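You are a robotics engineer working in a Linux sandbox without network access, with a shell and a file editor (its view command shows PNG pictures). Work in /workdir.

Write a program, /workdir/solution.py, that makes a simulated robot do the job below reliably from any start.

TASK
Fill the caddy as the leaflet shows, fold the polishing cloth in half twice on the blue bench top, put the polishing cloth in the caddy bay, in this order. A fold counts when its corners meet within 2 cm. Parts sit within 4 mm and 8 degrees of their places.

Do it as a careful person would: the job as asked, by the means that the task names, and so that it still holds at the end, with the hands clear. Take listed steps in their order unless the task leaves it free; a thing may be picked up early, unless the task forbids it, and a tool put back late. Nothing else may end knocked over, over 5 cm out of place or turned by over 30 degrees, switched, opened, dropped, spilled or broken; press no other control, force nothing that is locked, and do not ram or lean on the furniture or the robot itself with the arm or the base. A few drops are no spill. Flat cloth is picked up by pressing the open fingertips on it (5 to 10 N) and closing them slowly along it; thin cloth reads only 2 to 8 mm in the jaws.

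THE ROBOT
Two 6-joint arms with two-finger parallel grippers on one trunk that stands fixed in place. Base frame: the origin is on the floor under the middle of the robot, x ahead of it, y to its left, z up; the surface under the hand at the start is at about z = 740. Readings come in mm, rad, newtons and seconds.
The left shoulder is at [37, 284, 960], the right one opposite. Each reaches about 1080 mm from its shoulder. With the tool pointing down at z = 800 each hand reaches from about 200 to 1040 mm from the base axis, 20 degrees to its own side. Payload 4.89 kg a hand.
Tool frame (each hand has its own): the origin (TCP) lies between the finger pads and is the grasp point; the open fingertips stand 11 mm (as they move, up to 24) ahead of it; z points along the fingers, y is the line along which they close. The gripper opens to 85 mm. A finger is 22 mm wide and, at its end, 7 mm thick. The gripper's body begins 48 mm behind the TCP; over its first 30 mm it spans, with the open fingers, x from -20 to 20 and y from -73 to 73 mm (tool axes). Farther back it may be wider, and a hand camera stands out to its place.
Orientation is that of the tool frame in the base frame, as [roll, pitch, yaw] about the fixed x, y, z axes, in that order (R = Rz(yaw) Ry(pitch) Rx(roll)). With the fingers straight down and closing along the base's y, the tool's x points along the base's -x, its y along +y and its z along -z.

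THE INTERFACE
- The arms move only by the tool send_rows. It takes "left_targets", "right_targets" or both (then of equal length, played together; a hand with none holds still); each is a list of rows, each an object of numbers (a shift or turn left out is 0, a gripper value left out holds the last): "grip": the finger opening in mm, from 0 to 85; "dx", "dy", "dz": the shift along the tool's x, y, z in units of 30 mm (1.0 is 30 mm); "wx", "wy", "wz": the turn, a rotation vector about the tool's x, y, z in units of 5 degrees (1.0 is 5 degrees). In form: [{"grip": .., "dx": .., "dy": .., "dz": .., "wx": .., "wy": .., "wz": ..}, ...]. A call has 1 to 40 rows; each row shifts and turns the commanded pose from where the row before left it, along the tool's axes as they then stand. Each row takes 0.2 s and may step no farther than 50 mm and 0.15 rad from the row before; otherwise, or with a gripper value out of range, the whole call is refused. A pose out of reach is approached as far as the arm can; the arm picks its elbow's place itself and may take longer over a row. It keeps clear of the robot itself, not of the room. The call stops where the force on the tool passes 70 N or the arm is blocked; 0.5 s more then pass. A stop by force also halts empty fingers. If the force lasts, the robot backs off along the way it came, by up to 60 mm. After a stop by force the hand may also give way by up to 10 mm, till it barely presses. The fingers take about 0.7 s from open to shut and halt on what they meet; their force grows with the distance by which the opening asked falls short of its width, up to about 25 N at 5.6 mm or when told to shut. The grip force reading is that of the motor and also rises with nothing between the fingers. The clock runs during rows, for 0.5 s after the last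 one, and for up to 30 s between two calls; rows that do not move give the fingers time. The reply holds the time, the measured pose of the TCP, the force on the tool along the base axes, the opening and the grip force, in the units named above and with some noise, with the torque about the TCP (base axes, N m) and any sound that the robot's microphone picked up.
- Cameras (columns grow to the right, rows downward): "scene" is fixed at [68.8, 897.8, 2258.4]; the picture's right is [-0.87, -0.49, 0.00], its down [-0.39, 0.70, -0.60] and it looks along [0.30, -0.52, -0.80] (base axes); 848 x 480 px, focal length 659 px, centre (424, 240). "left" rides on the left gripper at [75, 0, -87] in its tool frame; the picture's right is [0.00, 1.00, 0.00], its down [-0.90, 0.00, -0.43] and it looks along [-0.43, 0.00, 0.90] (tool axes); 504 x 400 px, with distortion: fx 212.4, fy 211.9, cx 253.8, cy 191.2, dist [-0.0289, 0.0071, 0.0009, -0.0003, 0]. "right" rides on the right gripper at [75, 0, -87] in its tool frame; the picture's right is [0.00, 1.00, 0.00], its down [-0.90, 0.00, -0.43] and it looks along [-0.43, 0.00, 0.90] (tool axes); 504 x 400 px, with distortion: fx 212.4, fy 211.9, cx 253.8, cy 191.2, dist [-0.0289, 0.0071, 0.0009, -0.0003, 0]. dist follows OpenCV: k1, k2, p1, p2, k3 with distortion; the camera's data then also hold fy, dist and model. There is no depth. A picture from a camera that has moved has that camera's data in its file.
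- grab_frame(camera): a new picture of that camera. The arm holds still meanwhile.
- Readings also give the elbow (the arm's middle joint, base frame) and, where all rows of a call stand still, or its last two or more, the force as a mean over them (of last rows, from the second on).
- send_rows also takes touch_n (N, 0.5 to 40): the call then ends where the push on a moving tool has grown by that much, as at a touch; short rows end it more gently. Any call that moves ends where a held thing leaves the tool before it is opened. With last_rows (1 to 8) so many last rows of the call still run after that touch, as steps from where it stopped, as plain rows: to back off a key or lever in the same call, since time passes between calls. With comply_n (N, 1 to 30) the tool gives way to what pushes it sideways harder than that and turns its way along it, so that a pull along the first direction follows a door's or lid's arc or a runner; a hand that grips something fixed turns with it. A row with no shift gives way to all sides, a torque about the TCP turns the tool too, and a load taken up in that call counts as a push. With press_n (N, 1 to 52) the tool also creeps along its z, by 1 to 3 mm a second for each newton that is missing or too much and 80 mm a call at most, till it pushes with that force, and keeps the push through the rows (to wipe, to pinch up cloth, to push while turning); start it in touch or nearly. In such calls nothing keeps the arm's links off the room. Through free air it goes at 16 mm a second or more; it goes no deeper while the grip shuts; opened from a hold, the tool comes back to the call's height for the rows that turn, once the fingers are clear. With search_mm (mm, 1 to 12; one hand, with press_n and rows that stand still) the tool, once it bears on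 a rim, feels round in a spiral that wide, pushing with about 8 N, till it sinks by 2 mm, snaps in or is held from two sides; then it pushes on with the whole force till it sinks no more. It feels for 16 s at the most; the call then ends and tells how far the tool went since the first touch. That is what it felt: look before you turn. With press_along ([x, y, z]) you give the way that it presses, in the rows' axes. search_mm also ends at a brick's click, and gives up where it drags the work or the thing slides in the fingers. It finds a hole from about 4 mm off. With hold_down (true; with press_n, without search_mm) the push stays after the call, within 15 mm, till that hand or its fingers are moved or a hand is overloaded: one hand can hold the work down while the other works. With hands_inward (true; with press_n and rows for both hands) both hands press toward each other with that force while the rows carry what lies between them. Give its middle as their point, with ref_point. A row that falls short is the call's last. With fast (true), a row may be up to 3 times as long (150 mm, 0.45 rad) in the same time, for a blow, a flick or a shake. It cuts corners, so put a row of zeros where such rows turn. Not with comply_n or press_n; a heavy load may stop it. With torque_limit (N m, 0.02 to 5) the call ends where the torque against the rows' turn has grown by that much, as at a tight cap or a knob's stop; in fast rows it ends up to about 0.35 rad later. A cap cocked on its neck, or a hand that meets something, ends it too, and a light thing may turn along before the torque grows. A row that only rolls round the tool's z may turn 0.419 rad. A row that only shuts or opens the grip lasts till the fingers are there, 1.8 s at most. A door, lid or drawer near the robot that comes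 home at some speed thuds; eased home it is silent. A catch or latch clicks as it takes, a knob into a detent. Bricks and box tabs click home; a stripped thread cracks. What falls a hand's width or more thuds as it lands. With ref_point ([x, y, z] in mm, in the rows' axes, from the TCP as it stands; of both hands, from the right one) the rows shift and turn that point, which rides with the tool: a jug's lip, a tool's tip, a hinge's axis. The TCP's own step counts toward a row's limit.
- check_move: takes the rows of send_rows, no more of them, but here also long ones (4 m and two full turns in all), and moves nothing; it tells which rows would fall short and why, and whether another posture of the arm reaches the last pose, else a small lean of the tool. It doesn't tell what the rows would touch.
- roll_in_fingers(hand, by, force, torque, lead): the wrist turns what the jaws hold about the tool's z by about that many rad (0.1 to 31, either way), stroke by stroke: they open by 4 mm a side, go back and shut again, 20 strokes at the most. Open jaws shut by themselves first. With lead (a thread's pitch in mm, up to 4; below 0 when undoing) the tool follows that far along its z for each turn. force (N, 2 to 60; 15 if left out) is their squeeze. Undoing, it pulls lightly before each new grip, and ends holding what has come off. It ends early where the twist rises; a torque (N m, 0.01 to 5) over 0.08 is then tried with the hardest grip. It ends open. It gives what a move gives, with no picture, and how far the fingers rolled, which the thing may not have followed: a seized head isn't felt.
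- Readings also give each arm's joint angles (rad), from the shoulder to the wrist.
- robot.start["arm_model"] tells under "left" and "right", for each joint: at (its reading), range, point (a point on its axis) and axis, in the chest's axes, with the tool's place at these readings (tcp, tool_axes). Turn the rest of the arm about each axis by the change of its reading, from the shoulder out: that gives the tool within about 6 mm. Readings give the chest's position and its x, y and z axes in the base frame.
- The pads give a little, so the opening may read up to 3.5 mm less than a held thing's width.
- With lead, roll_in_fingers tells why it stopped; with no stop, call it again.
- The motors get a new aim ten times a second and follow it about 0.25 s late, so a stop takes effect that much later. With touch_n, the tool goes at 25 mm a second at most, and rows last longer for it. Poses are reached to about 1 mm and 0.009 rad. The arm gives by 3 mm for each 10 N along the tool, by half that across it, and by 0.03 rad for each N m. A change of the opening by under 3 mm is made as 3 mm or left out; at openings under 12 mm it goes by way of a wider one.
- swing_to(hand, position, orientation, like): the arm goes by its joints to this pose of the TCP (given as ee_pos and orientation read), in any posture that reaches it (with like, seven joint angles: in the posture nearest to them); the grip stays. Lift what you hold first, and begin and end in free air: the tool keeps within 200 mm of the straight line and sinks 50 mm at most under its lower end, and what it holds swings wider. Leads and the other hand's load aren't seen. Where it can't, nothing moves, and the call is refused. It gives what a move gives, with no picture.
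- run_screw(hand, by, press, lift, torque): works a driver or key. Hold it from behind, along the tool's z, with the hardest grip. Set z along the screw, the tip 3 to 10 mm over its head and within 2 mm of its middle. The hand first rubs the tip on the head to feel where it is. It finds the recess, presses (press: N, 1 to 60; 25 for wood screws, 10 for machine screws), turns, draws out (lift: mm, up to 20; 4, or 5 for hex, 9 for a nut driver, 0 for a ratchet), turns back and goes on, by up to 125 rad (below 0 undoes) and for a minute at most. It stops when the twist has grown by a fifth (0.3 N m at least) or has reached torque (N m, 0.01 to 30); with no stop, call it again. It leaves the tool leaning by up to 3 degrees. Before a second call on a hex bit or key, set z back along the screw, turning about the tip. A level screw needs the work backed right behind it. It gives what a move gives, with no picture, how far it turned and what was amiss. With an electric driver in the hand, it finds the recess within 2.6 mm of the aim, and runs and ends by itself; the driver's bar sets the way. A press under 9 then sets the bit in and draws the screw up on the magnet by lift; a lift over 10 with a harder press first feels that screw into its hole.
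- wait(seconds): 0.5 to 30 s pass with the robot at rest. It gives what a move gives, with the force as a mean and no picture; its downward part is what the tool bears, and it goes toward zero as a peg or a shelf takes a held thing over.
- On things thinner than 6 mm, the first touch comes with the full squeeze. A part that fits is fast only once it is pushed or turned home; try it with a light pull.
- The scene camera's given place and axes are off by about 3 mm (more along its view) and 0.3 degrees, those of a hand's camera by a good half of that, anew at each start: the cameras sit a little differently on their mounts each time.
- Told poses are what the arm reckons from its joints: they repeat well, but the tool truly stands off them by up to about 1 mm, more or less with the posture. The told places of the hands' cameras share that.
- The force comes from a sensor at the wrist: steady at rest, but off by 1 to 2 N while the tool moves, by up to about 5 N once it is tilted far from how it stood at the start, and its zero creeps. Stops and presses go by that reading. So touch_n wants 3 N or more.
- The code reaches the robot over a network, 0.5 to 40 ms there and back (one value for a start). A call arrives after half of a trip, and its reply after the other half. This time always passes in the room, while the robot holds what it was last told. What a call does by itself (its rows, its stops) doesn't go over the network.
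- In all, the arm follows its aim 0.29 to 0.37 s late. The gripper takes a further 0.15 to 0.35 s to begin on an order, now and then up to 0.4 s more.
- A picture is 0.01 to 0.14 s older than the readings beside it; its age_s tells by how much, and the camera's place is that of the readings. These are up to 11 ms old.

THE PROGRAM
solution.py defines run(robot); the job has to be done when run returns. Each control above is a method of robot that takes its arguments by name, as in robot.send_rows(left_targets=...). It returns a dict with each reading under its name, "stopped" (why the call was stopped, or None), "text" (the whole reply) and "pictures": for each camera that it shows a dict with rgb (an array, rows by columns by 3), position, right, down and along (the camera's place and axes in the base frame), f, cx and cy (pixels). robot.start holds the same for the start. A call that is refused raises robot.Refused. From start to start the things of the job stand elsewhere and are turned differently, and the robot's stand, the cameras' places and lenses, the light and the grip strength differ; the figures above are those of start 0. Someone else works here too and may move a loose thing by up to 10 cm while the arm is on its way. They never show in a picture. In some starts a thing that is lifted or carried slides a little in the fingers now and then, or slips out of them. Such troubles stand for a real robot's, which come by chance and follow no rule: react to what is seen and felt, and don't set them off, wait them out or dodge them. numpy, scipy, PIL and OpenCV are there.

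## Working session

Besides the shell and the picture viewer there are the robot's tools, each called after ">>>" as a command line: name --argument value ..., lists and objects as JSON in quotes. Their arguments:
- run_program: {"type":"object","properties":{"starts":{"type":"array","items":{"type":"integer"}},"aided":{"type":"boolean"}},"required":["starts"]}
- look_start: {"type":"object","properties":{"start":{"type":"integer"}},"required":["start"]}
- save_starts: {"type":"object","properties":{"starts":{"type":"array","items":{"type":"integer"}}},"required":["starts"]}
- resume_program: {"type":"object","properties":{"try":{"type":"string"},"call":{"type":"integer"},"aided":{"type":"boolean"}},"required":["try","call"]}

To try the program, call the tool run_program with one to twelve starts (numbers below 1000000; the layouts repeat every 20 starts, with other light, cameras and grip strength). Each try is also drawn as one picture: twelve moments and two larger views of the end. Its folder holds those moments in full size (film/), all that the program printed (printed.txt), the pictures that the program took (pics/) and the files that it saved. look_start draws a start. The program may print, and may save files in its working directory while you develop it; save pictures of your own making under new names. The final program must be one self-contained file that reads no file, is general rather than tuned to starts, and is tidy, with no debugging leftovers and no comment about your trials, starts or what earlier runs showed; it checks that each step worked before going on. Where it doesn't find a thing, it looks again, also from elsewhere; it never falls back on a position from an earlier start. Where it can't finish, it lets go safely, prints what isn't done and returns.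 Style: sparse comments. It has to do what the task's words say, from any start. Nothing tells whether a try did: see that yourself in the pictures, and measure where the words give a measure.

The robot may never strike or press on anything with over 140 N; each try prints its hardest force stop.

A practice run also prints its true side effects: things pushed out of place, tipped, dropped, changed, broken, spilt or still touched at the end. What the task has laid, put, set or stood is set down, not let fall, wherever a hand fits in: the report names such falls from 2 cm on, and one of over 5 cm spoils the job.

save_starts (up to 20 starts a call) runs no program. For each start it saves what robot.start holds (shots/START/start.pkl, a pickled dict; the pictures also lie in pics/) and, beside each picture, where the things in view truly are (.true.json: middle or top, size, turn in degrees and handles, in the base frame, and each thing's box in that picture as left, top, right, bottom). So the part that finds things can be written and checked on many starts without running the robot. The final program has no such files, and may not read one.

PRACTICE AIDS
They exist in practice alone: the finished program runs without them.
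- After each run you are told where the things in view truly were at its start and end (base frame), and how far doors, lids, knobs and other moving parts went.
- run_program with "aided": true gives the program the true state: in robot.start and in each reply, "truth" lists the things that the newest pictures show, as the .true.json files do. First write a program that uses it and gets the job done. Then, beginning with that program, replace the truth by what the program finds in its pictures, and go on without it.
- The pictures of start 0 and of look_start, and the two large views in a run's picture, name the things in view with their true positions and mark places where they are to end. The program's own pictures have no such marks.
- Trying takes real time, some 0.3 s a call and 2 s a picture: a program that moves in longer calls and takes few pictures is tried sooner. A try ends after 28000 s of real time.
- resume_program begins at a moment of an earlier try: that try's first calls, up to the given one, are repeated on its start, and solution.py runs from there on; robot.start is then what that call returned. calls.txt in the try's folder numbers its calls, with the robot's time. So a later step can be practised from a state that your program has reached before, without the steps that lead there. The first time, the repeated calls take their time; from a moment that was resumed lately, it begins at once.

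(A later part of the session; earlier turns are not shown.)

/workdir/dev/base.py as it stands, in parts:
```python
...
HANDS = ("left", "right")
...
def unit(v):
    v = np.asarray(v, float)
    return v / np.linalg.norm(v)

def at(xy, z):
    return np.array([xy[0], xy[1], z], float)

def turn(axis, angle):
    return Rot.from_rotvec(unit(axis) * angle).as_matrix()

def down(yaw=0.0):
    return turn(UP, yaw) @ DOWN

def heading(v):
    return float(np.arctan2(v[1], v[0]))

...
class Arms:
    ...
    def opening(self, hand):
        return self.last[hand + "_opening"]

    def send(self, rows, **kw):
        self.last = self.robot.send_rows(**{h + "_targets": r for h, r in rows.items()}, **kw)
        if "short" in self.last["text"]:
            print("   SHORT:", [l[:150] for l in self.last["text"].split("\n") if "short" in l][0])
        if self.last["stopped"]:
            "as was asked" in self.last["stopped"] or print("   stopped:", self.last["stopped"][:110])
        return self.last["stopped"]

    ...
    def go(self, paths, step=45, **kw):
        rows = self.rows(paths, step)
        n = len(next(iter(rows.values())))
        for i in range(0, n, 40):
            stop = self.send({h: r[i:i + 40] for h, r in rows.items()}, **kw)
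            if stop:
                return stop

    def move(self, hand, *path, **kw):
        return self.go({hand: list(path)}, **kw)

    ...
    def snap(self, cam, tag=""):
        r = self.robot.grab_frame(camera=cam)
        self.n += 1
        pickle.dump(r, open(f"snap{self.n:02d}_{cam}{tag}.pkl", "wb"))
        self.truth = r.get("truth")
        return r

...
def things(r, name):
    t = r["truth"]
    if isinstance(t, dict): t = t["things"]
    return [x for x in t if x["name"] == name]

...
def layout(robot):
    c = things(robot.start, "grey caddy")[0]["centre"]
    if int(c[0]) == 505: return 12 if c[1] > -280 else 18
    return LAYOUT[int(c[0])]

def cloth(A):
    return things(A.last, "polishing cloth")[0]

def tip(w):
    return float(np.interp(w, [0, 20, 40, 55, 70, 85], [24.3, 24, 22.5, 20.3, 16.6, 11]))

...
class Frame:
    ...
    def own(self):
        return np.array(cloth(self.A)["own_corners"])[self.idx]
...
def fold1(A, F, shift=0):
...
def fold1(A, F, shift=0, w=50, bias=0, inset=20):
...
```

View /workdir/v/s.png

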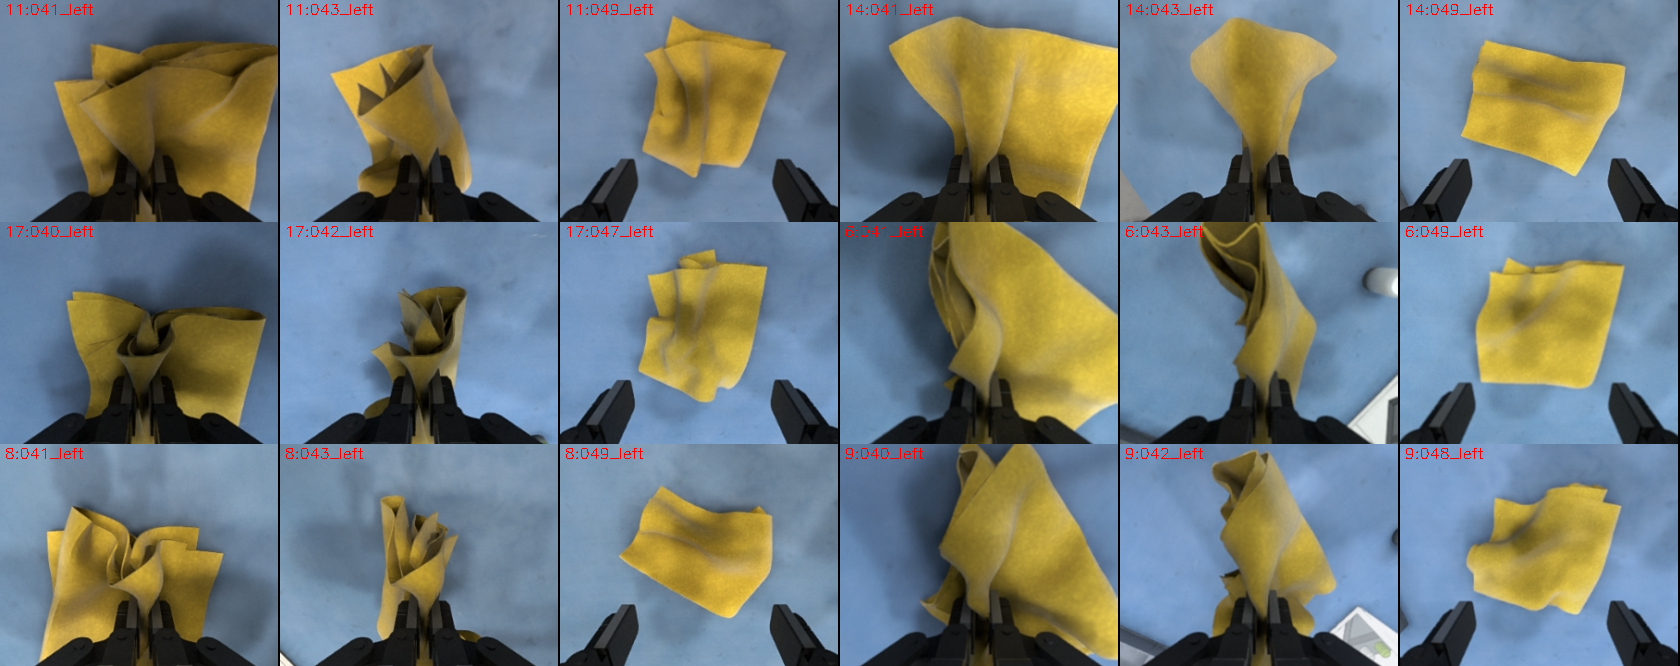

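```bash
cd /workdir && cat dev/base.py
```

```text
import time, pickle
import numpy as np
import cv2
from scipy.spatial.transform import Rotation as Rot

HANDS = ("left", "right")
DOWN = np.diag([-1.0, 1.0, -1.0])
UP = np.array([0.0, 0.0, 1.0])


def unit(v):
    v = np.asarray(v, float)
    return v / np.linalg.norm(v)

def at(xy, z):
    return np.array([xy[0], xy[1], z], float)

def turn(axis, angle):
    return Rot.from_rotvec(unit(axis) * angle).as_matrix()

def down(yaw=0.0):
    return turn(UP, yaw) @ DOWN

def heading(v):
    return float(np.arctan2(v[1], v[0]))

def wrap(a, period=2*np.pi):
    return (a + period / 2) % period - period / 2


class Arms:
    def __init__(self, robot):
        self.robot = robot
        self.last = robot.start
        self.n = 0

    def pose(self, hand):
        return (np.array(self.last[hand + "_ee_pos"], float),
                Rot.from_euler("xyz", self.last[hand + "_orientation"]).as_matrix())

    def force(self, hand):
        return np.array(self.last[hand + "_force"], float)

    def opening(self, hand):
        return self.last[hand + "_opening"]

    def send(self, rows, **kw):
        self.last = self.robot.send_rows(**{h + "_targets": r for h, r in rows.items()}, **kw)
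        if "short" in self.last["text"]:
            print("   SHORT:", [l[:150] for l in self.last["text"].split("\n") if "short" in l][0])
        if self.last["stopped"]:
            "as was asked" in self.last["stopped"] or print("   stopped:", self.last["stopped"][:110])
        return self.last["stopped"]

    def rows(self, paths, step, spin=0.14):
        now = {h: self.pose(h) for h in paths}
        rows = {h: [] for h in paths}
        for k in range(max(len(p) for p in paths.values())):
            goal = {h: p[min(k, len(p) - 1)] for h, p in paths.items()}
            spins = {h: Rot.from_matrix(now[h][1].T @ goal[h][1]).as_rotvec() for h in paths}
            n = max(max(np.linalg.norm(goal[h][0] - now[h][0]) / step, np.linalg.norm(spins[h]) / spin) for h in paths)
            n = max(1, int(np.ceil(n - 1e-6)))
            for h in paths:
                p, R = now[h]
                for i in range(n):
                    d = R.T @ (goal[h][0] - p) / n / 30
                    w = np.degrees(spins[h]) / n / 5
                    row = dict(zip(("dx", "dy", "dz", "wx", "wy", "wz"), map(float, (*d, *w))))
                    if len(goal[h]) > 2:
                        row["grip"] = float(goal[h][2])
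                    rows[h].append(row)
                    R = R @ Rot.from_rotvec(spins[h] / n).as_matrix()
                now[h] = goal[h][:2]
        return rows

    def go(self, paths, step=45, **kw):
        rows = self.rows(paths, step)
        n = len(next(iter(rows.values())))
        for i in range(0, n, 40):
            stop = self.send({h: r[i:i + 40] for h, r in rows.items()}, **kw)
            if stop:
                return stop

    def move(self, hand, *path, **kw):
        return self.go({hand: list(path)}, **kw)

    def grip(self, hands, width):
        self.send({h: [{"grip": float(width)}] for h in hands})

    def snap(self, cam, tag=""):
        r = self.robot.grab_frame(camera=cam)
        self.n += 1
        pickle.dump(r, open(f"snap{self.n:02d}_{cam}{tag}.pkl", "wb"))
        self.truth = r.get("truth")
        return r

    def say(self, tag, hands=HANDS):
        print(f"[{self.last['time']:.1f}] {tag}", *[f"| {h[0]} {self.last[h+'_ee_pos']} F{self.last[h+'_force']} o{self.last[h+'_opening']} g{self.last[h+'_grip_force']}" for h in hands])


def things(r, name):
    t = r["truth"]
    if isinstance(t, dict): t = t["things"]
    return [x for x in t if x["name"] == name]

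LAYOUT = {621:0,595:1,754:2,636:3,506:4,507:5,447:6,599:7,576:8,482:9,582:10,559:11,558:13,552:14,553:15,561:16,449:17,564:19}
def layout(robot):
    c = things(robot.start, "grey caddy")[0]["centre"]
    if int(c[0]) == 505: return 12 if c[1] > -280 else 18
    return LAYOUT[int(c[0])]

def cloth(A):
    return things(A.last, "polishing cloth")[0]

def tip(w):
    return float(np.interp(w, [0, 20, 40, 55, 70, 85], [24.3, 24, 22.5, 20.3, 16.6, 11]))

def pinch(A, h, xy, R, w, slide=(0, 0), press=7, z0=742, n=5):
    A.move(h, (at(xy, 850), R, w), (at(xy, z0 + tip(w) + 8), R, w))
    A.move(h, (at(xy, 745), R), step=3, touch_n=3)
    zt = A.pose(h)[0][2]
    d = R.T @ at(slide, 0) / 30 / n
    A.send({h: [{}] + [{"grip": float(g), "dx": d[0], "dy": d[1], "dz": d[2]} for g in np.linspace(w, 0, n + 1)[1:]] + [{}] * 3}, press_n=press)
    A.say(f"pinched, touch z {zt}", [h])

def pinch2(A, P, Rs, w, press=7, z0=742, n=8, slide=(0, 0)):
    A.go({h: [(at(P[h], 860), Rs[h], w), (at(P[h], z0 + tip(w) + 6), Rs[h], w)] for h in P})
    for h in P:
        A.move(h, (at(P[h], 745), Rs[h]), step=3, touch_n=3)
    zt = [float(A.pose(h)[0][2]) for h in P]
    rows = {}
    for h in P:
        d = Rs[h].T @ at(slide, 0) / 30 / n
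        rows[h] = [{}] + [{"grip": float(g), "dx": d[0], "dy": d[1], "dz": d[2]} for g in np.linspace(w, 0, n + 1)[1:]] + [{}] * 3
    A.send(rows, press_n=press)
    print("pinch", zt, [A.opening(h) for h in P])

class Frame:
    def __init__(self, A):
        self.A = A
        own = np.array(cloth(A)["own_corners"])[:, :2]
        self.m = m = own.mean(0)
        self.idx = [int(np.argmax((own - m) @ s)) for s in ([-1, 1], [-1, -1], [1, 1], [1, -1])]
        NL, NR, FL, FR = self.c = own[self.idx]
        self.u = unit(FL + FR - NL - NR); self.v = np.array([-self.u[1], self.u[0]])
    def loc(self, o):
        return str([[int(round((p[:2] - self.m) @ self.u)), int(round((p[:2] - self.m) @ self.v)), int(p[2])-740] for p in np.array(o)]).replace(" ", "")
    def own(self):
        return np.array(cloth(self.A)["own_corners"])[self.idx]
    def show(self, tag, full=False):
        c = cloth(self.A)
        print(tag, self.loc(self.own()), c["top_z"], c["lies_open"], self.loc(c["corners"]) if full else "")

def lay(A, Rs, d, L, z1=770, step=15):
    # hanging length L; bottom edge stays where it first touches
    P = {h: A.pose(h)[0][:2] for h in Rs}
    A.go({h: [(at(P[h] + d * L * np.sin(a) * (0.8 + 0.2 * a / 1.571), z1 + (L - 12) * np.cos(a) * (1 - 0.25 * a / 1.571)), Rs[h]) for a in np.linspace(0, np.pi / 2, 7)] for h in Rs}, step=step)

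def fold1(A, F, shift=0):
    u, v = F.u, F.v
    NL, NR, FL, FR = F.c
    yaw = heading(u)
    Rs = {"left": down(yaw - np.pi / 2), "right": down(yaw + np.pi / 2)}
    P = {"left": (NL + FL) / 2 - 20 * v, "right": (NR + FR) / 2 + 20 * v}
    pinch2(A, P, Rs, 50)
    A.go({h: [(at(P[h], 800), Rs[h]), (at(P[h], 935), Rs[h]), (at(P[h] - (80 + shift) * u, 935), Rs[h])] for h in HANDS}, step=15)
    lay(A, Rs, u, 150)
    A.grip(HANDS, 30)
    A.go({h: [(A.pose(h)[0] + [0, 0, 100], Rs[h])] for h in HANDS})

def spread(F):
    o = F.own()
    return round(float(np.linalg.norm(o[:, None] - o[None], axis=2).max()), 1)

def lay2(A, Rs, d, H, D, lean=0.0, zl=750, step=12, w=22):
    # fingertips go from H above the low height, D along d
    ax = np.cross(UP, at(d, 0))
    T = {h: (A.pose(h)[0] + 24 * A.pose(h)[1][:, 2])[:2] for h in Rs}
    def pose(h, s, z, a):
        R = turn(ax, a) @ Rs[h]
        return at(T[h] + d * s, z) - 24 * R[:, 2], R
    pts = [(0, H, 0), (0.25 * H, 0.92 * H, 0.1), (0.6 * H, 0.6 * H, 0.4), (0.9 * H, 0.25 * H, 0.8), (1.1 * H, 0.06 * H, 1), (D, 0, 1)]
    A.go({h: [pose(h, s, zl + z, lean * k) for s, z, k in pts] for h in Rs}, step=step)
    return {h: pose(h, D, zl, lean) for h in Rs}

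def fold2(A, F, tilt, w, off, lean, D, bias=0):
    o = F.own()[:, :2]
    v = unit(o[0] + o[2] - o[1] - o[3]); u = np.array([v[1], -v[0]]); yaw = heading(u)
    c = o.mean(0) + 77 * u + bias * v
    T = turn([0, 1, 0], -np.radians(tilt))
    Rs = {"left": down(yaw) @ T, "right": down(yaw + np.pi) @ T}
    P = {"left": c - off * u, "right": c + off * u}
    A.go({"left": [(at(P["left"] + 100 * v - 30 * u, 870), Rs["left"])], "right": [(at(P["right"] - 100 * v + 30 * u, 870), Rs["right"])]})
    pinch2(A, P, Rs, w, z0=748)
    A.go({h: [(at(P[h], 800), Rs[h]), (at(P[h], 915), Rs[h]), (at(P[h] + 120 * v, 915), Rs[h])] for h in HANDS}, step=15)
    F.show("up")
    E = lay2(A, Rs, -v, 112, D, lean, 752)
    F.show("laid")
    A.grip(HANDS, 22)
    A.go({h: [(E[h][0] + at(-v * 25, 15), E[h][1]), (E[h][0] + at(-v * 50, 110), Rs[h])] for h in HANDS}, step=15)
    A.move("left", (at(c + 300 * v, 950), down(yaw)))
    A.move("right", (at(c, 900), down(yaw + 1.5), 85), (at(c, 880), down(yaw), 85))
    A.snap("right"); F.show("fold2", True); print("SPREAD", spread(F))
    return u, v, c

def lay3(A, Rs, d, pts, lean=0.0, zl=752, step=15):
    ax = np.cross(UP, at(d, 0))
    T = {h: (A.pose(h)[0] + 24 * A.pose(h)[1][:, 2])[:2] for h in Rs}
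    def pose(h, s, z, a):
        R = turn(ax, a) @ Rs[h]
        return at(T[h] + d * s, z) - 24 * R[:, 2], R
    A.go({h: [pose(h, s, zl + z, lean * k) for s, z, k in pts] for h in Rs}, step=step)
    return {h: pose(h, pts[-1][0], zl + pts[-1][1], lean) for h in Rs}

def rel(F, tag):
    o = F.own(); o = o - [*o[:, :2].mean(0), 740]
    print(tag, "u", np.round(o[:, :2] @ F.u).astype(int), "v", np.round(o[:, :2] @ F.v).astype(int), "z", o[:, 2].astype(int), "S", spread(F), "top", int(cloth(F.A)["top_z"]) - 740)

def grab2(A, F, tilt, w, off, bias=0, press=7, n=8):
    o = F.own()[:, :2]
    v = unit(o[0] + o[2] - o[1] - o[3]); u = np.array([v[1], -v[0]]); yaw = heading(u)
    c = o.mean(0) + 77 * u + bias * v
    T = turn([0, 1, 0], -np.radians(tilt))
    Rs = {"left": down(yaw) @ T, "right": down(yaw + np.pi) @ T}
    P = {"left": c - off * u, "right": c + off * u}
    A.go({"left": [(at(P["left"] + 100 * v - 30 * u, 870), Rs["left"])], "right": [(at(P["right"] - 100 * v + 30 * u, 870), Rs["right"])]})
    pinch2(A, P, Rs, w, z0=748, press=press, n=n)
    A.go({h: [(at(P[h], 800), Rs[h]), (at(P[h], 915), Rs[h])] for h in HANDS}, step=15)
    return P, Rs, u, v, c

PATH = [(0, 122, 0), (70, 100, .3), (150, 60, .7), (200, 0, 1)]

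def fold1(A, F, shift=0, w=50, bias=0, inset=20):
    u, v = F.u, F.v
    NL, NR, FL, FR = F.c
    yaw = heading(u)
    Rs = {"left": down(yaw - np.pi / 2), "right": down(yaw + np.pi / 2)}
    P = {"left": (NL + FL) / 2 - inset * v + bias * u, "right": (NR + FR) / 2 + inset * v + bias * u}
    pinch2(A, P, Rs, w)
    A.go({h: [(at(P[h], 800), Rs[h]), (at(P[h], 925), Rs[h]), (at(P[h] - (95 + shift) * u, 925), Rs[h])] for h in HANDS}, step=15)
    E = lay3(A, Rs, u, [(0, 135, 0), (60, 115, .3), (130, 60, .7), (175, 0, 1)], 0.5, zl=749)
    A.grip(HANDS, 20)
    A.go({h: [(E[h][0] - 35 * E[h][1][:, 2], E[h][1]), (E[h][0] + 100 * UP, Rs[h])] for h in HANDS}, step=20)

def fold2(A, F, w=74, bias=0, tilt=8, off=54, press=7):
    P, Rs, u, v, c = grab2(A, F, tilt, w, off, bias, press)
    A.go({h: [(at(P[h] - 110 * v, 915), Rs[h])] for h in HANDS}, step=20)
    E = lay3(A, Rs, v, PATH, 0.45)
    A.grip(HANDS, 25)
    A.go({h: [(E[h][0] - 40 * E[h][1][:, 2], E[h][1]), (E[h][0] + 110 * UP, Rs[h])] for h in HANDS}, step=15)
    A.move("right", (at(c - 250 * v, 950), down(1.5), 85))

def stack(A, F):
    O = F.own()[:, :2].mean(0); g = np.array(cloth(A)["centre"])[:2]
    return O, unit(g - O)

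def rot2(v, a):
    return (turn(UP, a) @ at(v, 0))[:2]

def slide(A, F, O1, e1, h="left"):
    O, e = stack(A, F)
    a = wrap(heading(e1) - heading(e))
    y1 = wrap(heading(e1), np.pi / 2)
    g, g1 = O + 120 * e, O1 + 120 * e1
    A.move(h, (at(g, 860), down(y1 - a), 75), (at(g, 775), down(y1 - a), 75))
    A.move(h, (at(g, 745), down(y1 - a)), step=3, touch_n=3)
    z = A.pose(h)[0][2]
    A.move(h, (at(g1, z), down(y1)), step=8, press_n=3)
    A.move(h, (at(g1, 860), down(y1)))

def clamp(A, T, d, lean, h="right"):
    d3 = at(d, 0)
    R = turn(np.cross(UP, -d3), lean) @ down(heading(d) + np.pi / 2)
    n = np.cos(lean) * d3 + np.sin(lean) * UP
    def pose(low, w):
        return low - tip(w) * R[:, 2] + n * w / 2, R, w
    A.move(h, pose(T - 60 * d3 + 100 * UP, 85), pose(T - 60 * d3 - 45 * UP, 85), pose(T - 10 * d3 - 45 * UP, 85), step=30)
    A.snap("left")
    A.move(h, pose(T - 6 * d3 - 20 * UP, 70), pose(T, 45), pose(T, 30), pose(T, 15), pose(T, 0), pose(T, 0), pose(T, 0), step=6)
    print("clamp", A.opening(h))
    return R

def press_down(A, P, Rs, w, z0, press=5, hold=2):
    A.go({h: [(at(P[h], z0 + tip(w) + 25), Rs[h], w), (at(P[h], z0 + tip(w) + 4), Rs[h], w)] for h in P})
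    A.send({h: [{}] * hold for h in P}, press_n=press)

def fold1(A, F, to, w=50, bias=-2, inset=20, stretch=0, tap=False, lean=0.5):
    u, v = F.u, F.v
    NL, NR, FL, FR = F.c
    yaw = heading(u); S = {"left": 1, "right": -1}
    Rs = {"left": down(yaw - np.pi / 2), "right": down(yaw + np.pi / 2)}
    P = {"left": (NL + FL) / 2 - inset * v + bias * u, "right": (NR + FR) / 2 + inset * v + bias * u}
    pinch2(A, P, Rs, w)
    A.go({h: [(at(P[h], 800), Rs[h]), (at(P[h], 925), Rs[h]), (at(P[h] + to - F.m - 95 * u + S[h] * v * stretch / 2, 925), Rs[h])] for h in HANDS}, step=15)
    print("tension", [round(float(A.force(h)[:2] @ v), 1) for h in HANDS], [A.opening(h) for h in HANDS])
    E = lay3(A, Rs, u, [(0, 135, 0), (60, 115, .3), (130, 60, .7), (175, 0, 1)], lean, zl=749)
    A.grip(HANDS, 20)
    A.go({h: [(E[h][0] - 35 * E[h][1][:, 2], E[h][1]), (E[h][0] + 70 * UP, Rs[h])] for h in HANDS}, step=20)
    rel(F, "fold1")
    if tap:
        c = F.own()[:, :2].mean(0) + 148 * u
        for d in (135, 95):
            press_down(A, {h: c + S[h] * d * v for h in HANDS}, Rs, 0, 745)
            A.go({h: [(A.pose(h)[0] + 30 * UP, Rs[h])] for h in HANDS})
        rel(F, "tapped")

def fold2(A, F, w=74, bias=-4, tilt=8, off=54, press=7):
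    P, Rs, u, v, c = grab2(A, F, tilt, w, off, bias, press)
    A.go({h: [(at(P[h] - 130 * v, 915), Rs[h])] for h in HANDS}, step=20)
    E = lay3(A, Rs, v, PATH, 0.35)
    A.grip(HANDS, 25)
    A.go({h: [(E[h][0] - 40 * E[h][1][:, 2], E[h][1]), (E[h][0] + 110 * UP, Rs[h])] for h in HANDS}, step=15)
    A.move("right", (at(c - 250 * v, 950), down(1.5), 85))
    rel(F, "fold2")
```

```bash
cd /workdir && cat dev/exp10.py && ls . dev runs && cat shots/0/pics/000_scene.true.json | head -c 5000
```

```text
def run(robot):
    A = Arms(robot); F = Frame(A)
    V = {6: 0, 17: 1, 8: 2, 9: 3, 11: 4, 14: 5}[layout(robot)]
    xe = things(A.last, "blue bench top")[0]["top"][0] - 340
    fold1(A, F, np.array([xe + 150, F.m[1]]), stretch=[0, 5, 0, 5, 5, 0][V], tap=True, w=[50, 50, 62, 62, 42, 50][V])
    fold2(A, F)
    da, depth, side, w, L = [(0, 62, 0, 80, 125), (45, 55, -45, 80, 68), (-45, 55, 45, 80, 68), (0, 72, 0, 85, 112), (45, 55, -70, 80, 68), (-45, 55, 70, 80, 68)][V]
    print("variant", da, depth, side, w)
    h = "left"
    for trial in range(2):
        O, e = stack(A, F)
        d = rot2(e, np.radians(da)); g = O + depth * d + side * rot2(d, np.pi / 2)
        R = down(wrap(heading(d) + np.pi / 2 + 0.3, np.pi) - 0.3)
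        pinch2(A, {h: g}, {h: R}, w, z0=752, press=8)
        A.snap(h)
        A.move(h, (at(g, 800), R), (at(g + L * d, 810 + L), R), step=15)
        print("hang", A.opening(h), end=" "); rel(F, ""); A.snap(h)
        E = lay3(A, {h: R}, -d, [(0, L, 0), (0.3 * L, 0.85 * L, 0), (0.75 * L, 0.5 * L, 0), (L + 15, 16, 0), (L + 3, 0, 0)], 0)[h]
        A.send({h: [{}] + [{"grip": float(x)} for x in np.linspace(20, w, 6)] + [{}]}, press_n=3)
        A.move(h, (at(E[0], 880), R, 85), (at(np.array(cloth(A)["centre"]), 880), down(0), 85)); A.snap(h)
        rel(F, "carried")
        if spread(F) > 35: break
.:
dev
pics
runs
shots
solution.py
start0
v

dev:
base.py
exp1.py
exp10.py
exp2.py
exp3.py
exp4.py
exp5.py
exp6.py
exp7.py
exp8.py
exp9.py
sheet.py

runs:
002_start6
003_start10
003_start12
003_start14
003_start19
004_start10
004_start12
004_start14
004_start2
005_start10
005_start12
005_start14
005_start18
006_start10
006_start12
006_start14
006_start18
006_start2
006_start7
007_start10
007_start14
007_start18
007_start3
008_start6
009_start1
009_start10
009_start19
009_start3
009_start7
010_start1
010_start19
010_start3
010_start7
011_start11
011_start14
011_start17
011_start6
011_start8
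011_start9
{"time_s": 0.0, "things": [{"name": "grey caddy", "centre": [621.0, -315.0, 755.0], "size": [210.0, 270.0, 30.0], "yaw": -143.0, "tilt": 0, "foot_top_z": [740.0, 770.0], "box": [421, 151, 505, 227]}, {"name": "polish bottle", "centre": [828.0, -213.0, 789.0], "size": [40.0, 40.0, 98.0], "yaw": -179.0, "tilt": 0, "foot_top_z": [740.0, 838.0]}, {"name": "felt dauber", "centre": [582.0, 395.0, 772.0], "size": [30.0, 30.0, 64.0], "yaw": 178.0, "tilt": 0, "foot_top_z": [740.0, 804.0], "box": [334, 372, 349, 393]}, {"name": "felt dauber", "centre": [685.0, 239.0, 772.0], "size": [30.0, 30.0, 64.0], "yaw": -124.0, "tilt": 0, "foot_top_z": [740.0, 804.0], "box": [335, 306, 349, 327]}, {"name": "hole gauge", "centre": [882.0, -277.0, 771.0], "size": [20.0, 20.0, 63.0], "yaw": 75.0, "tilt": 0, "foot_top_z": [740.0, 803.0], "box": [378, 155, 385, 165]}, {"name": "polishing cloth", "centre": [644.0, 53.0, 741.0], "corners": [[455.0, -65.0, 741.0], [761.0, -134.0, 741.0], [834.0, 170.0, 742.0], [527.0, 245.0, 741.0]], "top_z": 751.0, "own_corners": [[527.0, 245.0, 741.0], [455.0, -65.0, 741.0], [761.0, -134.0, 741.0], [834.0, 170.0, 742.0]], "lies_open": 0.99, "box": [312, 231, 473, 350]}, {"name": "blue bench top", "top": [770.0, 0.0, 740.0], "size": [1280.0, 680.0], "yaw": 90.0}, {"name": "caddy bay", "top": [601.0, -290.0, 744.0], "size": [200.0, 195.0], "yaw": 37.0}]}
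```

View /workdir/start0/pics/000_scene.png

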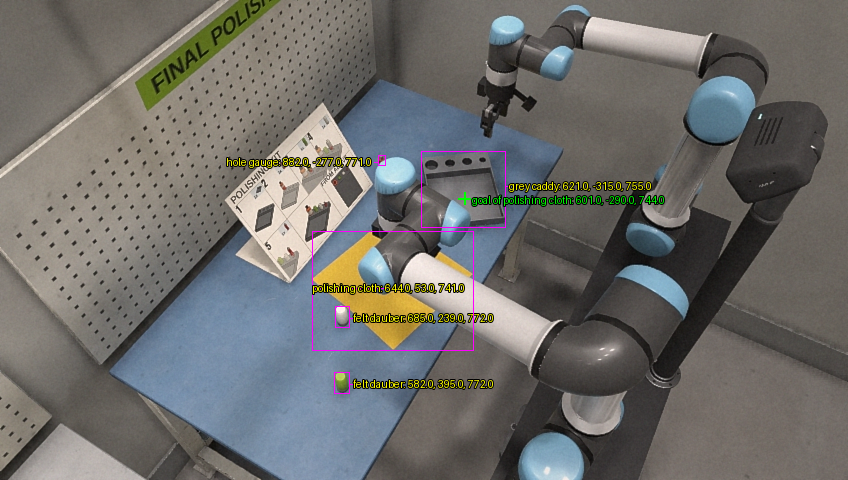

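View /workdir/start0/pics/000_right.png

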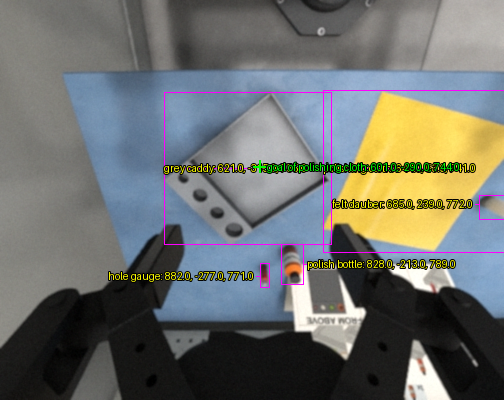

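View /workdir/start0/pics/000_left.png

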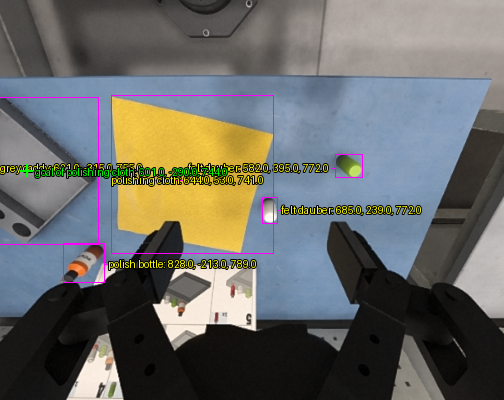

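```bash
cd /workdir && for i in 4 5 7 9; do echo "#### $i"; cat dev/exp$i.py; done; python3 -c "import mujoco" ; tail -5 runs/011_start14/calls.txt | cut -c1-400; cat runs/011_start14/printed.txt | cut -c1-150
```

```text
#### 4
def run(robot):
    A = Arms(robot); F = Frame(A); u, v, m = F.u, F.v, F.m
    V = {14: 0, 18: 1, 12: 2, 10: 3}[layout(robot)]
    yaw = heading(u)
    fold1(A, F, 40); F.show("fold1", True)
    o = F.own()[:, :2]
    v = unit(o[0] + o[2] - o[1] - o[3]); u = np.array([v[1], -v[0]]); yaw = heading(u)
    c = o.mean(0) + 77 * u
    tilt, w, off = [(10, 75, 55), (10, 85, 50), (7, 75, 55), (12, 65, 45)][V]
    T = turn([0, 1, 0], -np.radians(tilt))
    Rs = {"left": down(yaw) @ T, "right": down(yaw + np.pi) @ T}
    P = {"left": c - off * u, "right": c + off * u}
    A.go({"left": [(at(P["left"] + 100 * v - 30 * u, 870), Rs["left"])], "right": [(at(P["right"] - 100 * v + 30 * u, 870), Rs["right"])]})
    pinch2(A, P, Rs, w, z0=750)
    F.show("pinched"); A.snap("left")
    A.go({h: [(at(P[h], 800), Rs[h]), (at(P[h], 935), Rs[h]), (at(P[h] + 80 * v, 935), Rs[h])] for h in HANDS}, step=15)
    A.say("up"); F.show("up")
    lay(A, Rs, -v, 140, 773)
    A.grip(HANDS, 30)
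    A.go({h: [(A.pose(h)[0] + [0, 0, 100], Rs[h])] for h in HANDS})
    A.move("left", (at(c + 300 * v, 950), down(yaw)))
    A.move("right", (at(c, 900), down(yaw + 1.5), 85), (at(c, 880), down(yaw), 85))
    A.snap("right"); F.show("fold2", True); print("SPREAD", spread(F))
    o = F.own()[:, :2].mean(0)
    g = o + 77 * u - (154 - [15, 25, 20, 10][V]) * v
    R = {"right": down(yaw)}
    pinch2(A, {"right": g}, R, 60, z0=755)
    A.snap("right")
    A.move("right", (at(g + 30 * v, 850), R["right"]), (at(g + 130 * v, 950), R["right"]), step=15)
    A.say("up"); F.show("up")
    lay(A, R, -v, 140, 773)
    A.grip(["right"], 30)
    A.move("right", (A.pose("right")[0] + [0, 0, 60], R["right"]), (at(c, 880), R["right"], 85))
    A.snap("right"); F.show("carried", True); print("SPREAD", spread(F))
#### 5
def run(robot):
    A = Arms(robot); F = Frame(A); u, v, m = F.u, F.v, F.m
    V = {14: 0, 18: 1, 12: 2, 10: 3, 2: 4, 7: 5}[layout(robot)]
    fold1(A, F, 40)
    u, v, c = fold2(A, F, 8, [65, 65, 65, 58, 58, 58][V], 52, [0.6, 0.6, 0.3, 0.6, 0.6, 0][V], 185)
    o = F.own()[:, :2].mean(0)
    # grip point, inward direction, opening
    g, inw, w, H, D = [(o + 77 * u - 140 * v, v, 60, 115, 160),
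              (o + 77 * u - 22 * v, -v, 60, 100, 140),
              (o + 28 * unit(u - v), unit(u - v), 70, 150, 200),
              (o + 22 * u - 70 * v, u, 60, 100, 140),
              (o + 77 * u - 150 * v, v, 45, 120, 160),
              (o + 45 * unit(u - v), unit(u - v), 60, 140, 190)][V]
    print("variant", V)
    R = {"right": down(0.5 + wrap(heading(inw) - np.pi / 2 - 0.5, np.pi))}
    pinch2(A, {"right": g}, R, w, z0=755)
    F.show("pinched"); A.snap("right")
    A.move("right", (at(g + 20 * inw, 830), R["right"]), (at(g + (D - 20) * inw, 810 + H), R["right"]), step=15)
    A.move("left", (at(g + (D - 20) * inw + 260 * v, 900), down(heading(-v)) @ turn([0, 1, 0], -0.6), 85))
    A.say("up", ["right"]); F.show("up"); A.snap("left")
    A.move("left", (at(c + 380 * v, 950), down(0)))
    E = lay2(A, R, -inw, H, D, 0.35, 752)["right"]
    A.grip(["right"], 26)
    A.move("right", (E[0] + at(-inw * 20, 15), E[1]), (E[0] + at(-inw * 30, 80), R["right"]), (at(c, 880), down(heading(u)), 85), step=15)
    A.snap("right"); F.show("carried", True); print("SPREAD", spread(F))
#### 7
def run(robot):
    A = Arms(robot)
    xe = things(A.last, "blue bench top")[0]["top"][0] - 340
    def chk(h, path):
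        p, R = A.pose(h); rows = []
        for q, S in path:
            d = R.T @ (q - p) / 30; w = np.degrees(Rot.from_matrix(R.T @ S).as_rotvec()) / 5
            rows.append(dict(zip(("dx", "dy", "dz", "wx", "wy", "wz"), map(float, (*d, *w))))); p, R = q, S
        return robot.check_move(**{h + "_targets": rows})
    A.move("left", (at([500, 450], 1000), down(0)))
    first = True
    for y in (0, 150):
        for az in (0, 25, 45):
            out = []
            for lean in (35, 45, 55, 65, 75):
                a = np.radians(az); d = np.array([np.cos(a), np.sin(a), 0])
                R0 = down(a + np.pi / 2)
                R = turn(np.cross(UP, -d), np.radians(lean)) @ R0
                T = at([xe - 4, y], 735)
                r = chk("right", [(at([xe + 100, y], 900), R0), (T - 24 * R[:, 2] + 100 * UP, R), (T - 24 * R[:, 2], R)])
                if first: print(r); first = False
                out.append(r["text"])
            print(y, az, [len(t) for t in out]); open("chk.txt", "a").write(f"{y} {az}\n" + "\n".join(t.replace("\n", " ") for t in out) + "\n")
#### 9
def run(robot):
    A = Arms(robot); F = Frame(A)
    fold1(A, F, 30, bias=-2); F.show("f1", True)
    o = F.own()[:, :2]
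    v = unit(o[0] + o[2] - o[1] - o[3]); u = np.array([v[1], -v[0]]); yaw = heading(u)
    c = o.mean(0) + 77 * u - 4 * v
    T = turn([0, 1, 0], -np.radians(8))
    Rs = {"left": down(yaw) @ T, "right": down(yaw + np.pi) @ T}
    P = {"left": c - 54 * u, "right": c + 54 * u}
    A.go({"left": [(at(P["left"] + 100 * v - 30 * u, 870), Rs["left"])], "right": [(at(P["right"] - 100 * v + 30 * u, 870), Rs["right"])]})
    pinch2(A, P, Rs, 74, z0=748)
    rel(F, "pinched"); A.snap("left"); A.snap("right")
    A.go({h: [(at(P[h], 800), Rs[h]), (at(P[h], 915), Rs[h])] for h in HANDS}, step=15)
    A.go({h: [(at(P[h] - 110 * v, 915), Rs[h])] for h in HANDS}, step=20)
    A.say("up"); rel(F, "up"); A.snap("left"); A.snap("right")
    E = lay3(A, Rs, v, PATH, 0.45)
    print("err", [np.round(A.pose(h)[0] - E[h][0], 1) for h in HANDS])
    rel(F, "laid"); A.snap("left"); A.snap("right")
    A.grip(HANDS, 25)
    rel(F, "open")
    A.go({h: [(E[h][0] - 40 * E[h][1][:, 2], E[h][1]), (E[h][0] + 110 * UP - at(60 * v, 0), Rs[h])] for h in HANDS}, step=15)
    rel(F, "free"); A.snap("left")
41 114.4 s grab_frame
42 117.7 s send_rows
43 121.3 s send_rows
44 125.0 s send_rows
45 125.0 s grab_frame
pinch [762.6, 763.2] [2.4, 5.6]
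tension [0.1, 0.4] [2.4, 2.4]
fold1 u [-1 -2  2  0] v [ 160 -159  158 -159] z [3 3 1 1] S 319.1 top 8
tapped u [-1 -2  2  0] v [ 160 -159  158 -159] z [3 3 1 1] S 319.1 top 7
pinch [758.4, 758.8] [7.6, 8.0]
fold2 u [-2  0  3 -1] v [ 5 -2 -1 -3] z [1 6 2 3] S 8.7 top 23
variant -45 55 70 80
pinch [757.7] [7.1]
hang 7.1  u [ 2 -5  4 -1] v [10 -3  0 -6] z [ 90 108 102 106] S 23.3 top 149
carried u [ 2 -7  4  0] v [ 7 -2  0 -6] z [1 2 1 1] S 12.6 top 39
pinch [757.3] [8.0]
hang 7.6  u [ 5 -5  1 -1] v [ 6 -2  2 -6] z [ 99  98 101 103] S 14.0 top 156
carried u [ 4 -6  3 -1] v [ 5 -2  2 -6] z [1 1 2 2] S 12.2 top 48
```

```bash
cd /workdir && cat >> dev/base.py <<'EOF'

def torque(A, h):
    return np.array(A.last[h + "_wrist_torque"], float)

def settle(A, P, Rs, w, press, z0, bal):
    A.go({h: [(at(P[h], z0 + tip(w) + 30), Rs[h], w), (at(P[h], z0 + tip(w) + 9), Rs[h], w)] for h in P})
    T0 = {h: torque(A, h) for h in P}
    for h in P:
        A.move(h, (at(P[h], 745), Rs[h]), step=3, touch_n=3)
    A.send({h: [{}] * 4 for h in P}, press_n=press)
    log = []
    for k in range(1 + bal):
        t = {h: float((torque(A, h) - T0[h]) @ Rs[h][:, 0]) for h in P}
        log.append([round(t[h] / (w / 2000 + .0035), 1) for h in P])
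        if k < bal:
            A.send({h: [{"wx": float(np.degrees(0.036 * t[h]) / 5)}, {}, {}] for h in P}, press_n=press)
    return log

def jaws(A, hands, w0, w1, press, n=8, hold=3):
    A.send({h: [{}] + [{"grip": float(g)} for g in np.linspace(w0, w1, n + 1)[1:]] + [{}] * hold for h in hands}, press_n=press)

def ints(a):
    return str([int(round(x)) for x in a]).replace(" ", "")
EOF
cat > dev/exp11.py <<'EOF'
def run(robot):
    A = Arms(robot); F = Frame(A)
    V = {6: 0, 17: 1, 8: 2, 9: 3}[layout(robot)]
    xe = things(A.last, "blue bench top")[0]["top"][0] - 340
    fold1(A, F, np.array([xe + 150, F.m[1]]))
    trials = [(7, 0), (14, 2), (7, 2), (14, 0)]
    for k in range(4):
        press, bal = trials[(k + V) % 4]
        o = F.own()[:, :2]
        v = unit(o[0] + o[2] - o[1] - o[3]); u = np.array([v[1], -v[0]]); yaw = heading(u)
        c = o.mean(0) + 77 * u
        T = turn([0, 1, 0], -np.radians(8))
        Rs = {"left": down(yaw) @ T, "right": down(yaw + np.pi) @ T}
        P = {"left": c - 54 * u, "right": c + 54 * u}
        if k == 0:
            A.go({"left": [(at(P["left"] + 100 * v - 30 * u, 870), Rs["left"], 74)], "right": [(at(P["right"] - 100 * v + 30 * u, 870), Rs["right"], 74)]})
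        log = settle(A, P, Rs, 74, press, 748, bal)
        if k == 0: A.snap("right")
        jaws(A, HANDS, 74, 0, press)
        d = F.own()[:, :2] - o
        print(press, bal, log, [A.opening(h) for h in HANDS], "dv", ints(d @ v), "du", ints(d @ u))
        A.snap("left"); A.snap("right")
        jaws(A, HANDS, 8, 76, press, hold=2)
        A.go({h: [(at(P[h], 810), Rs[h])] for h in HANDS})
        d = F.own()[:, :2] - o
        print("     undone dv", ints(d @ v), "du", ints(d @ u), "top", cloth(A)["top_z"] - 740)
    print(A.last["text"])
EOF
cat dev/base.py dev/exp11.py > solution.py
```

```text
(no output)
```

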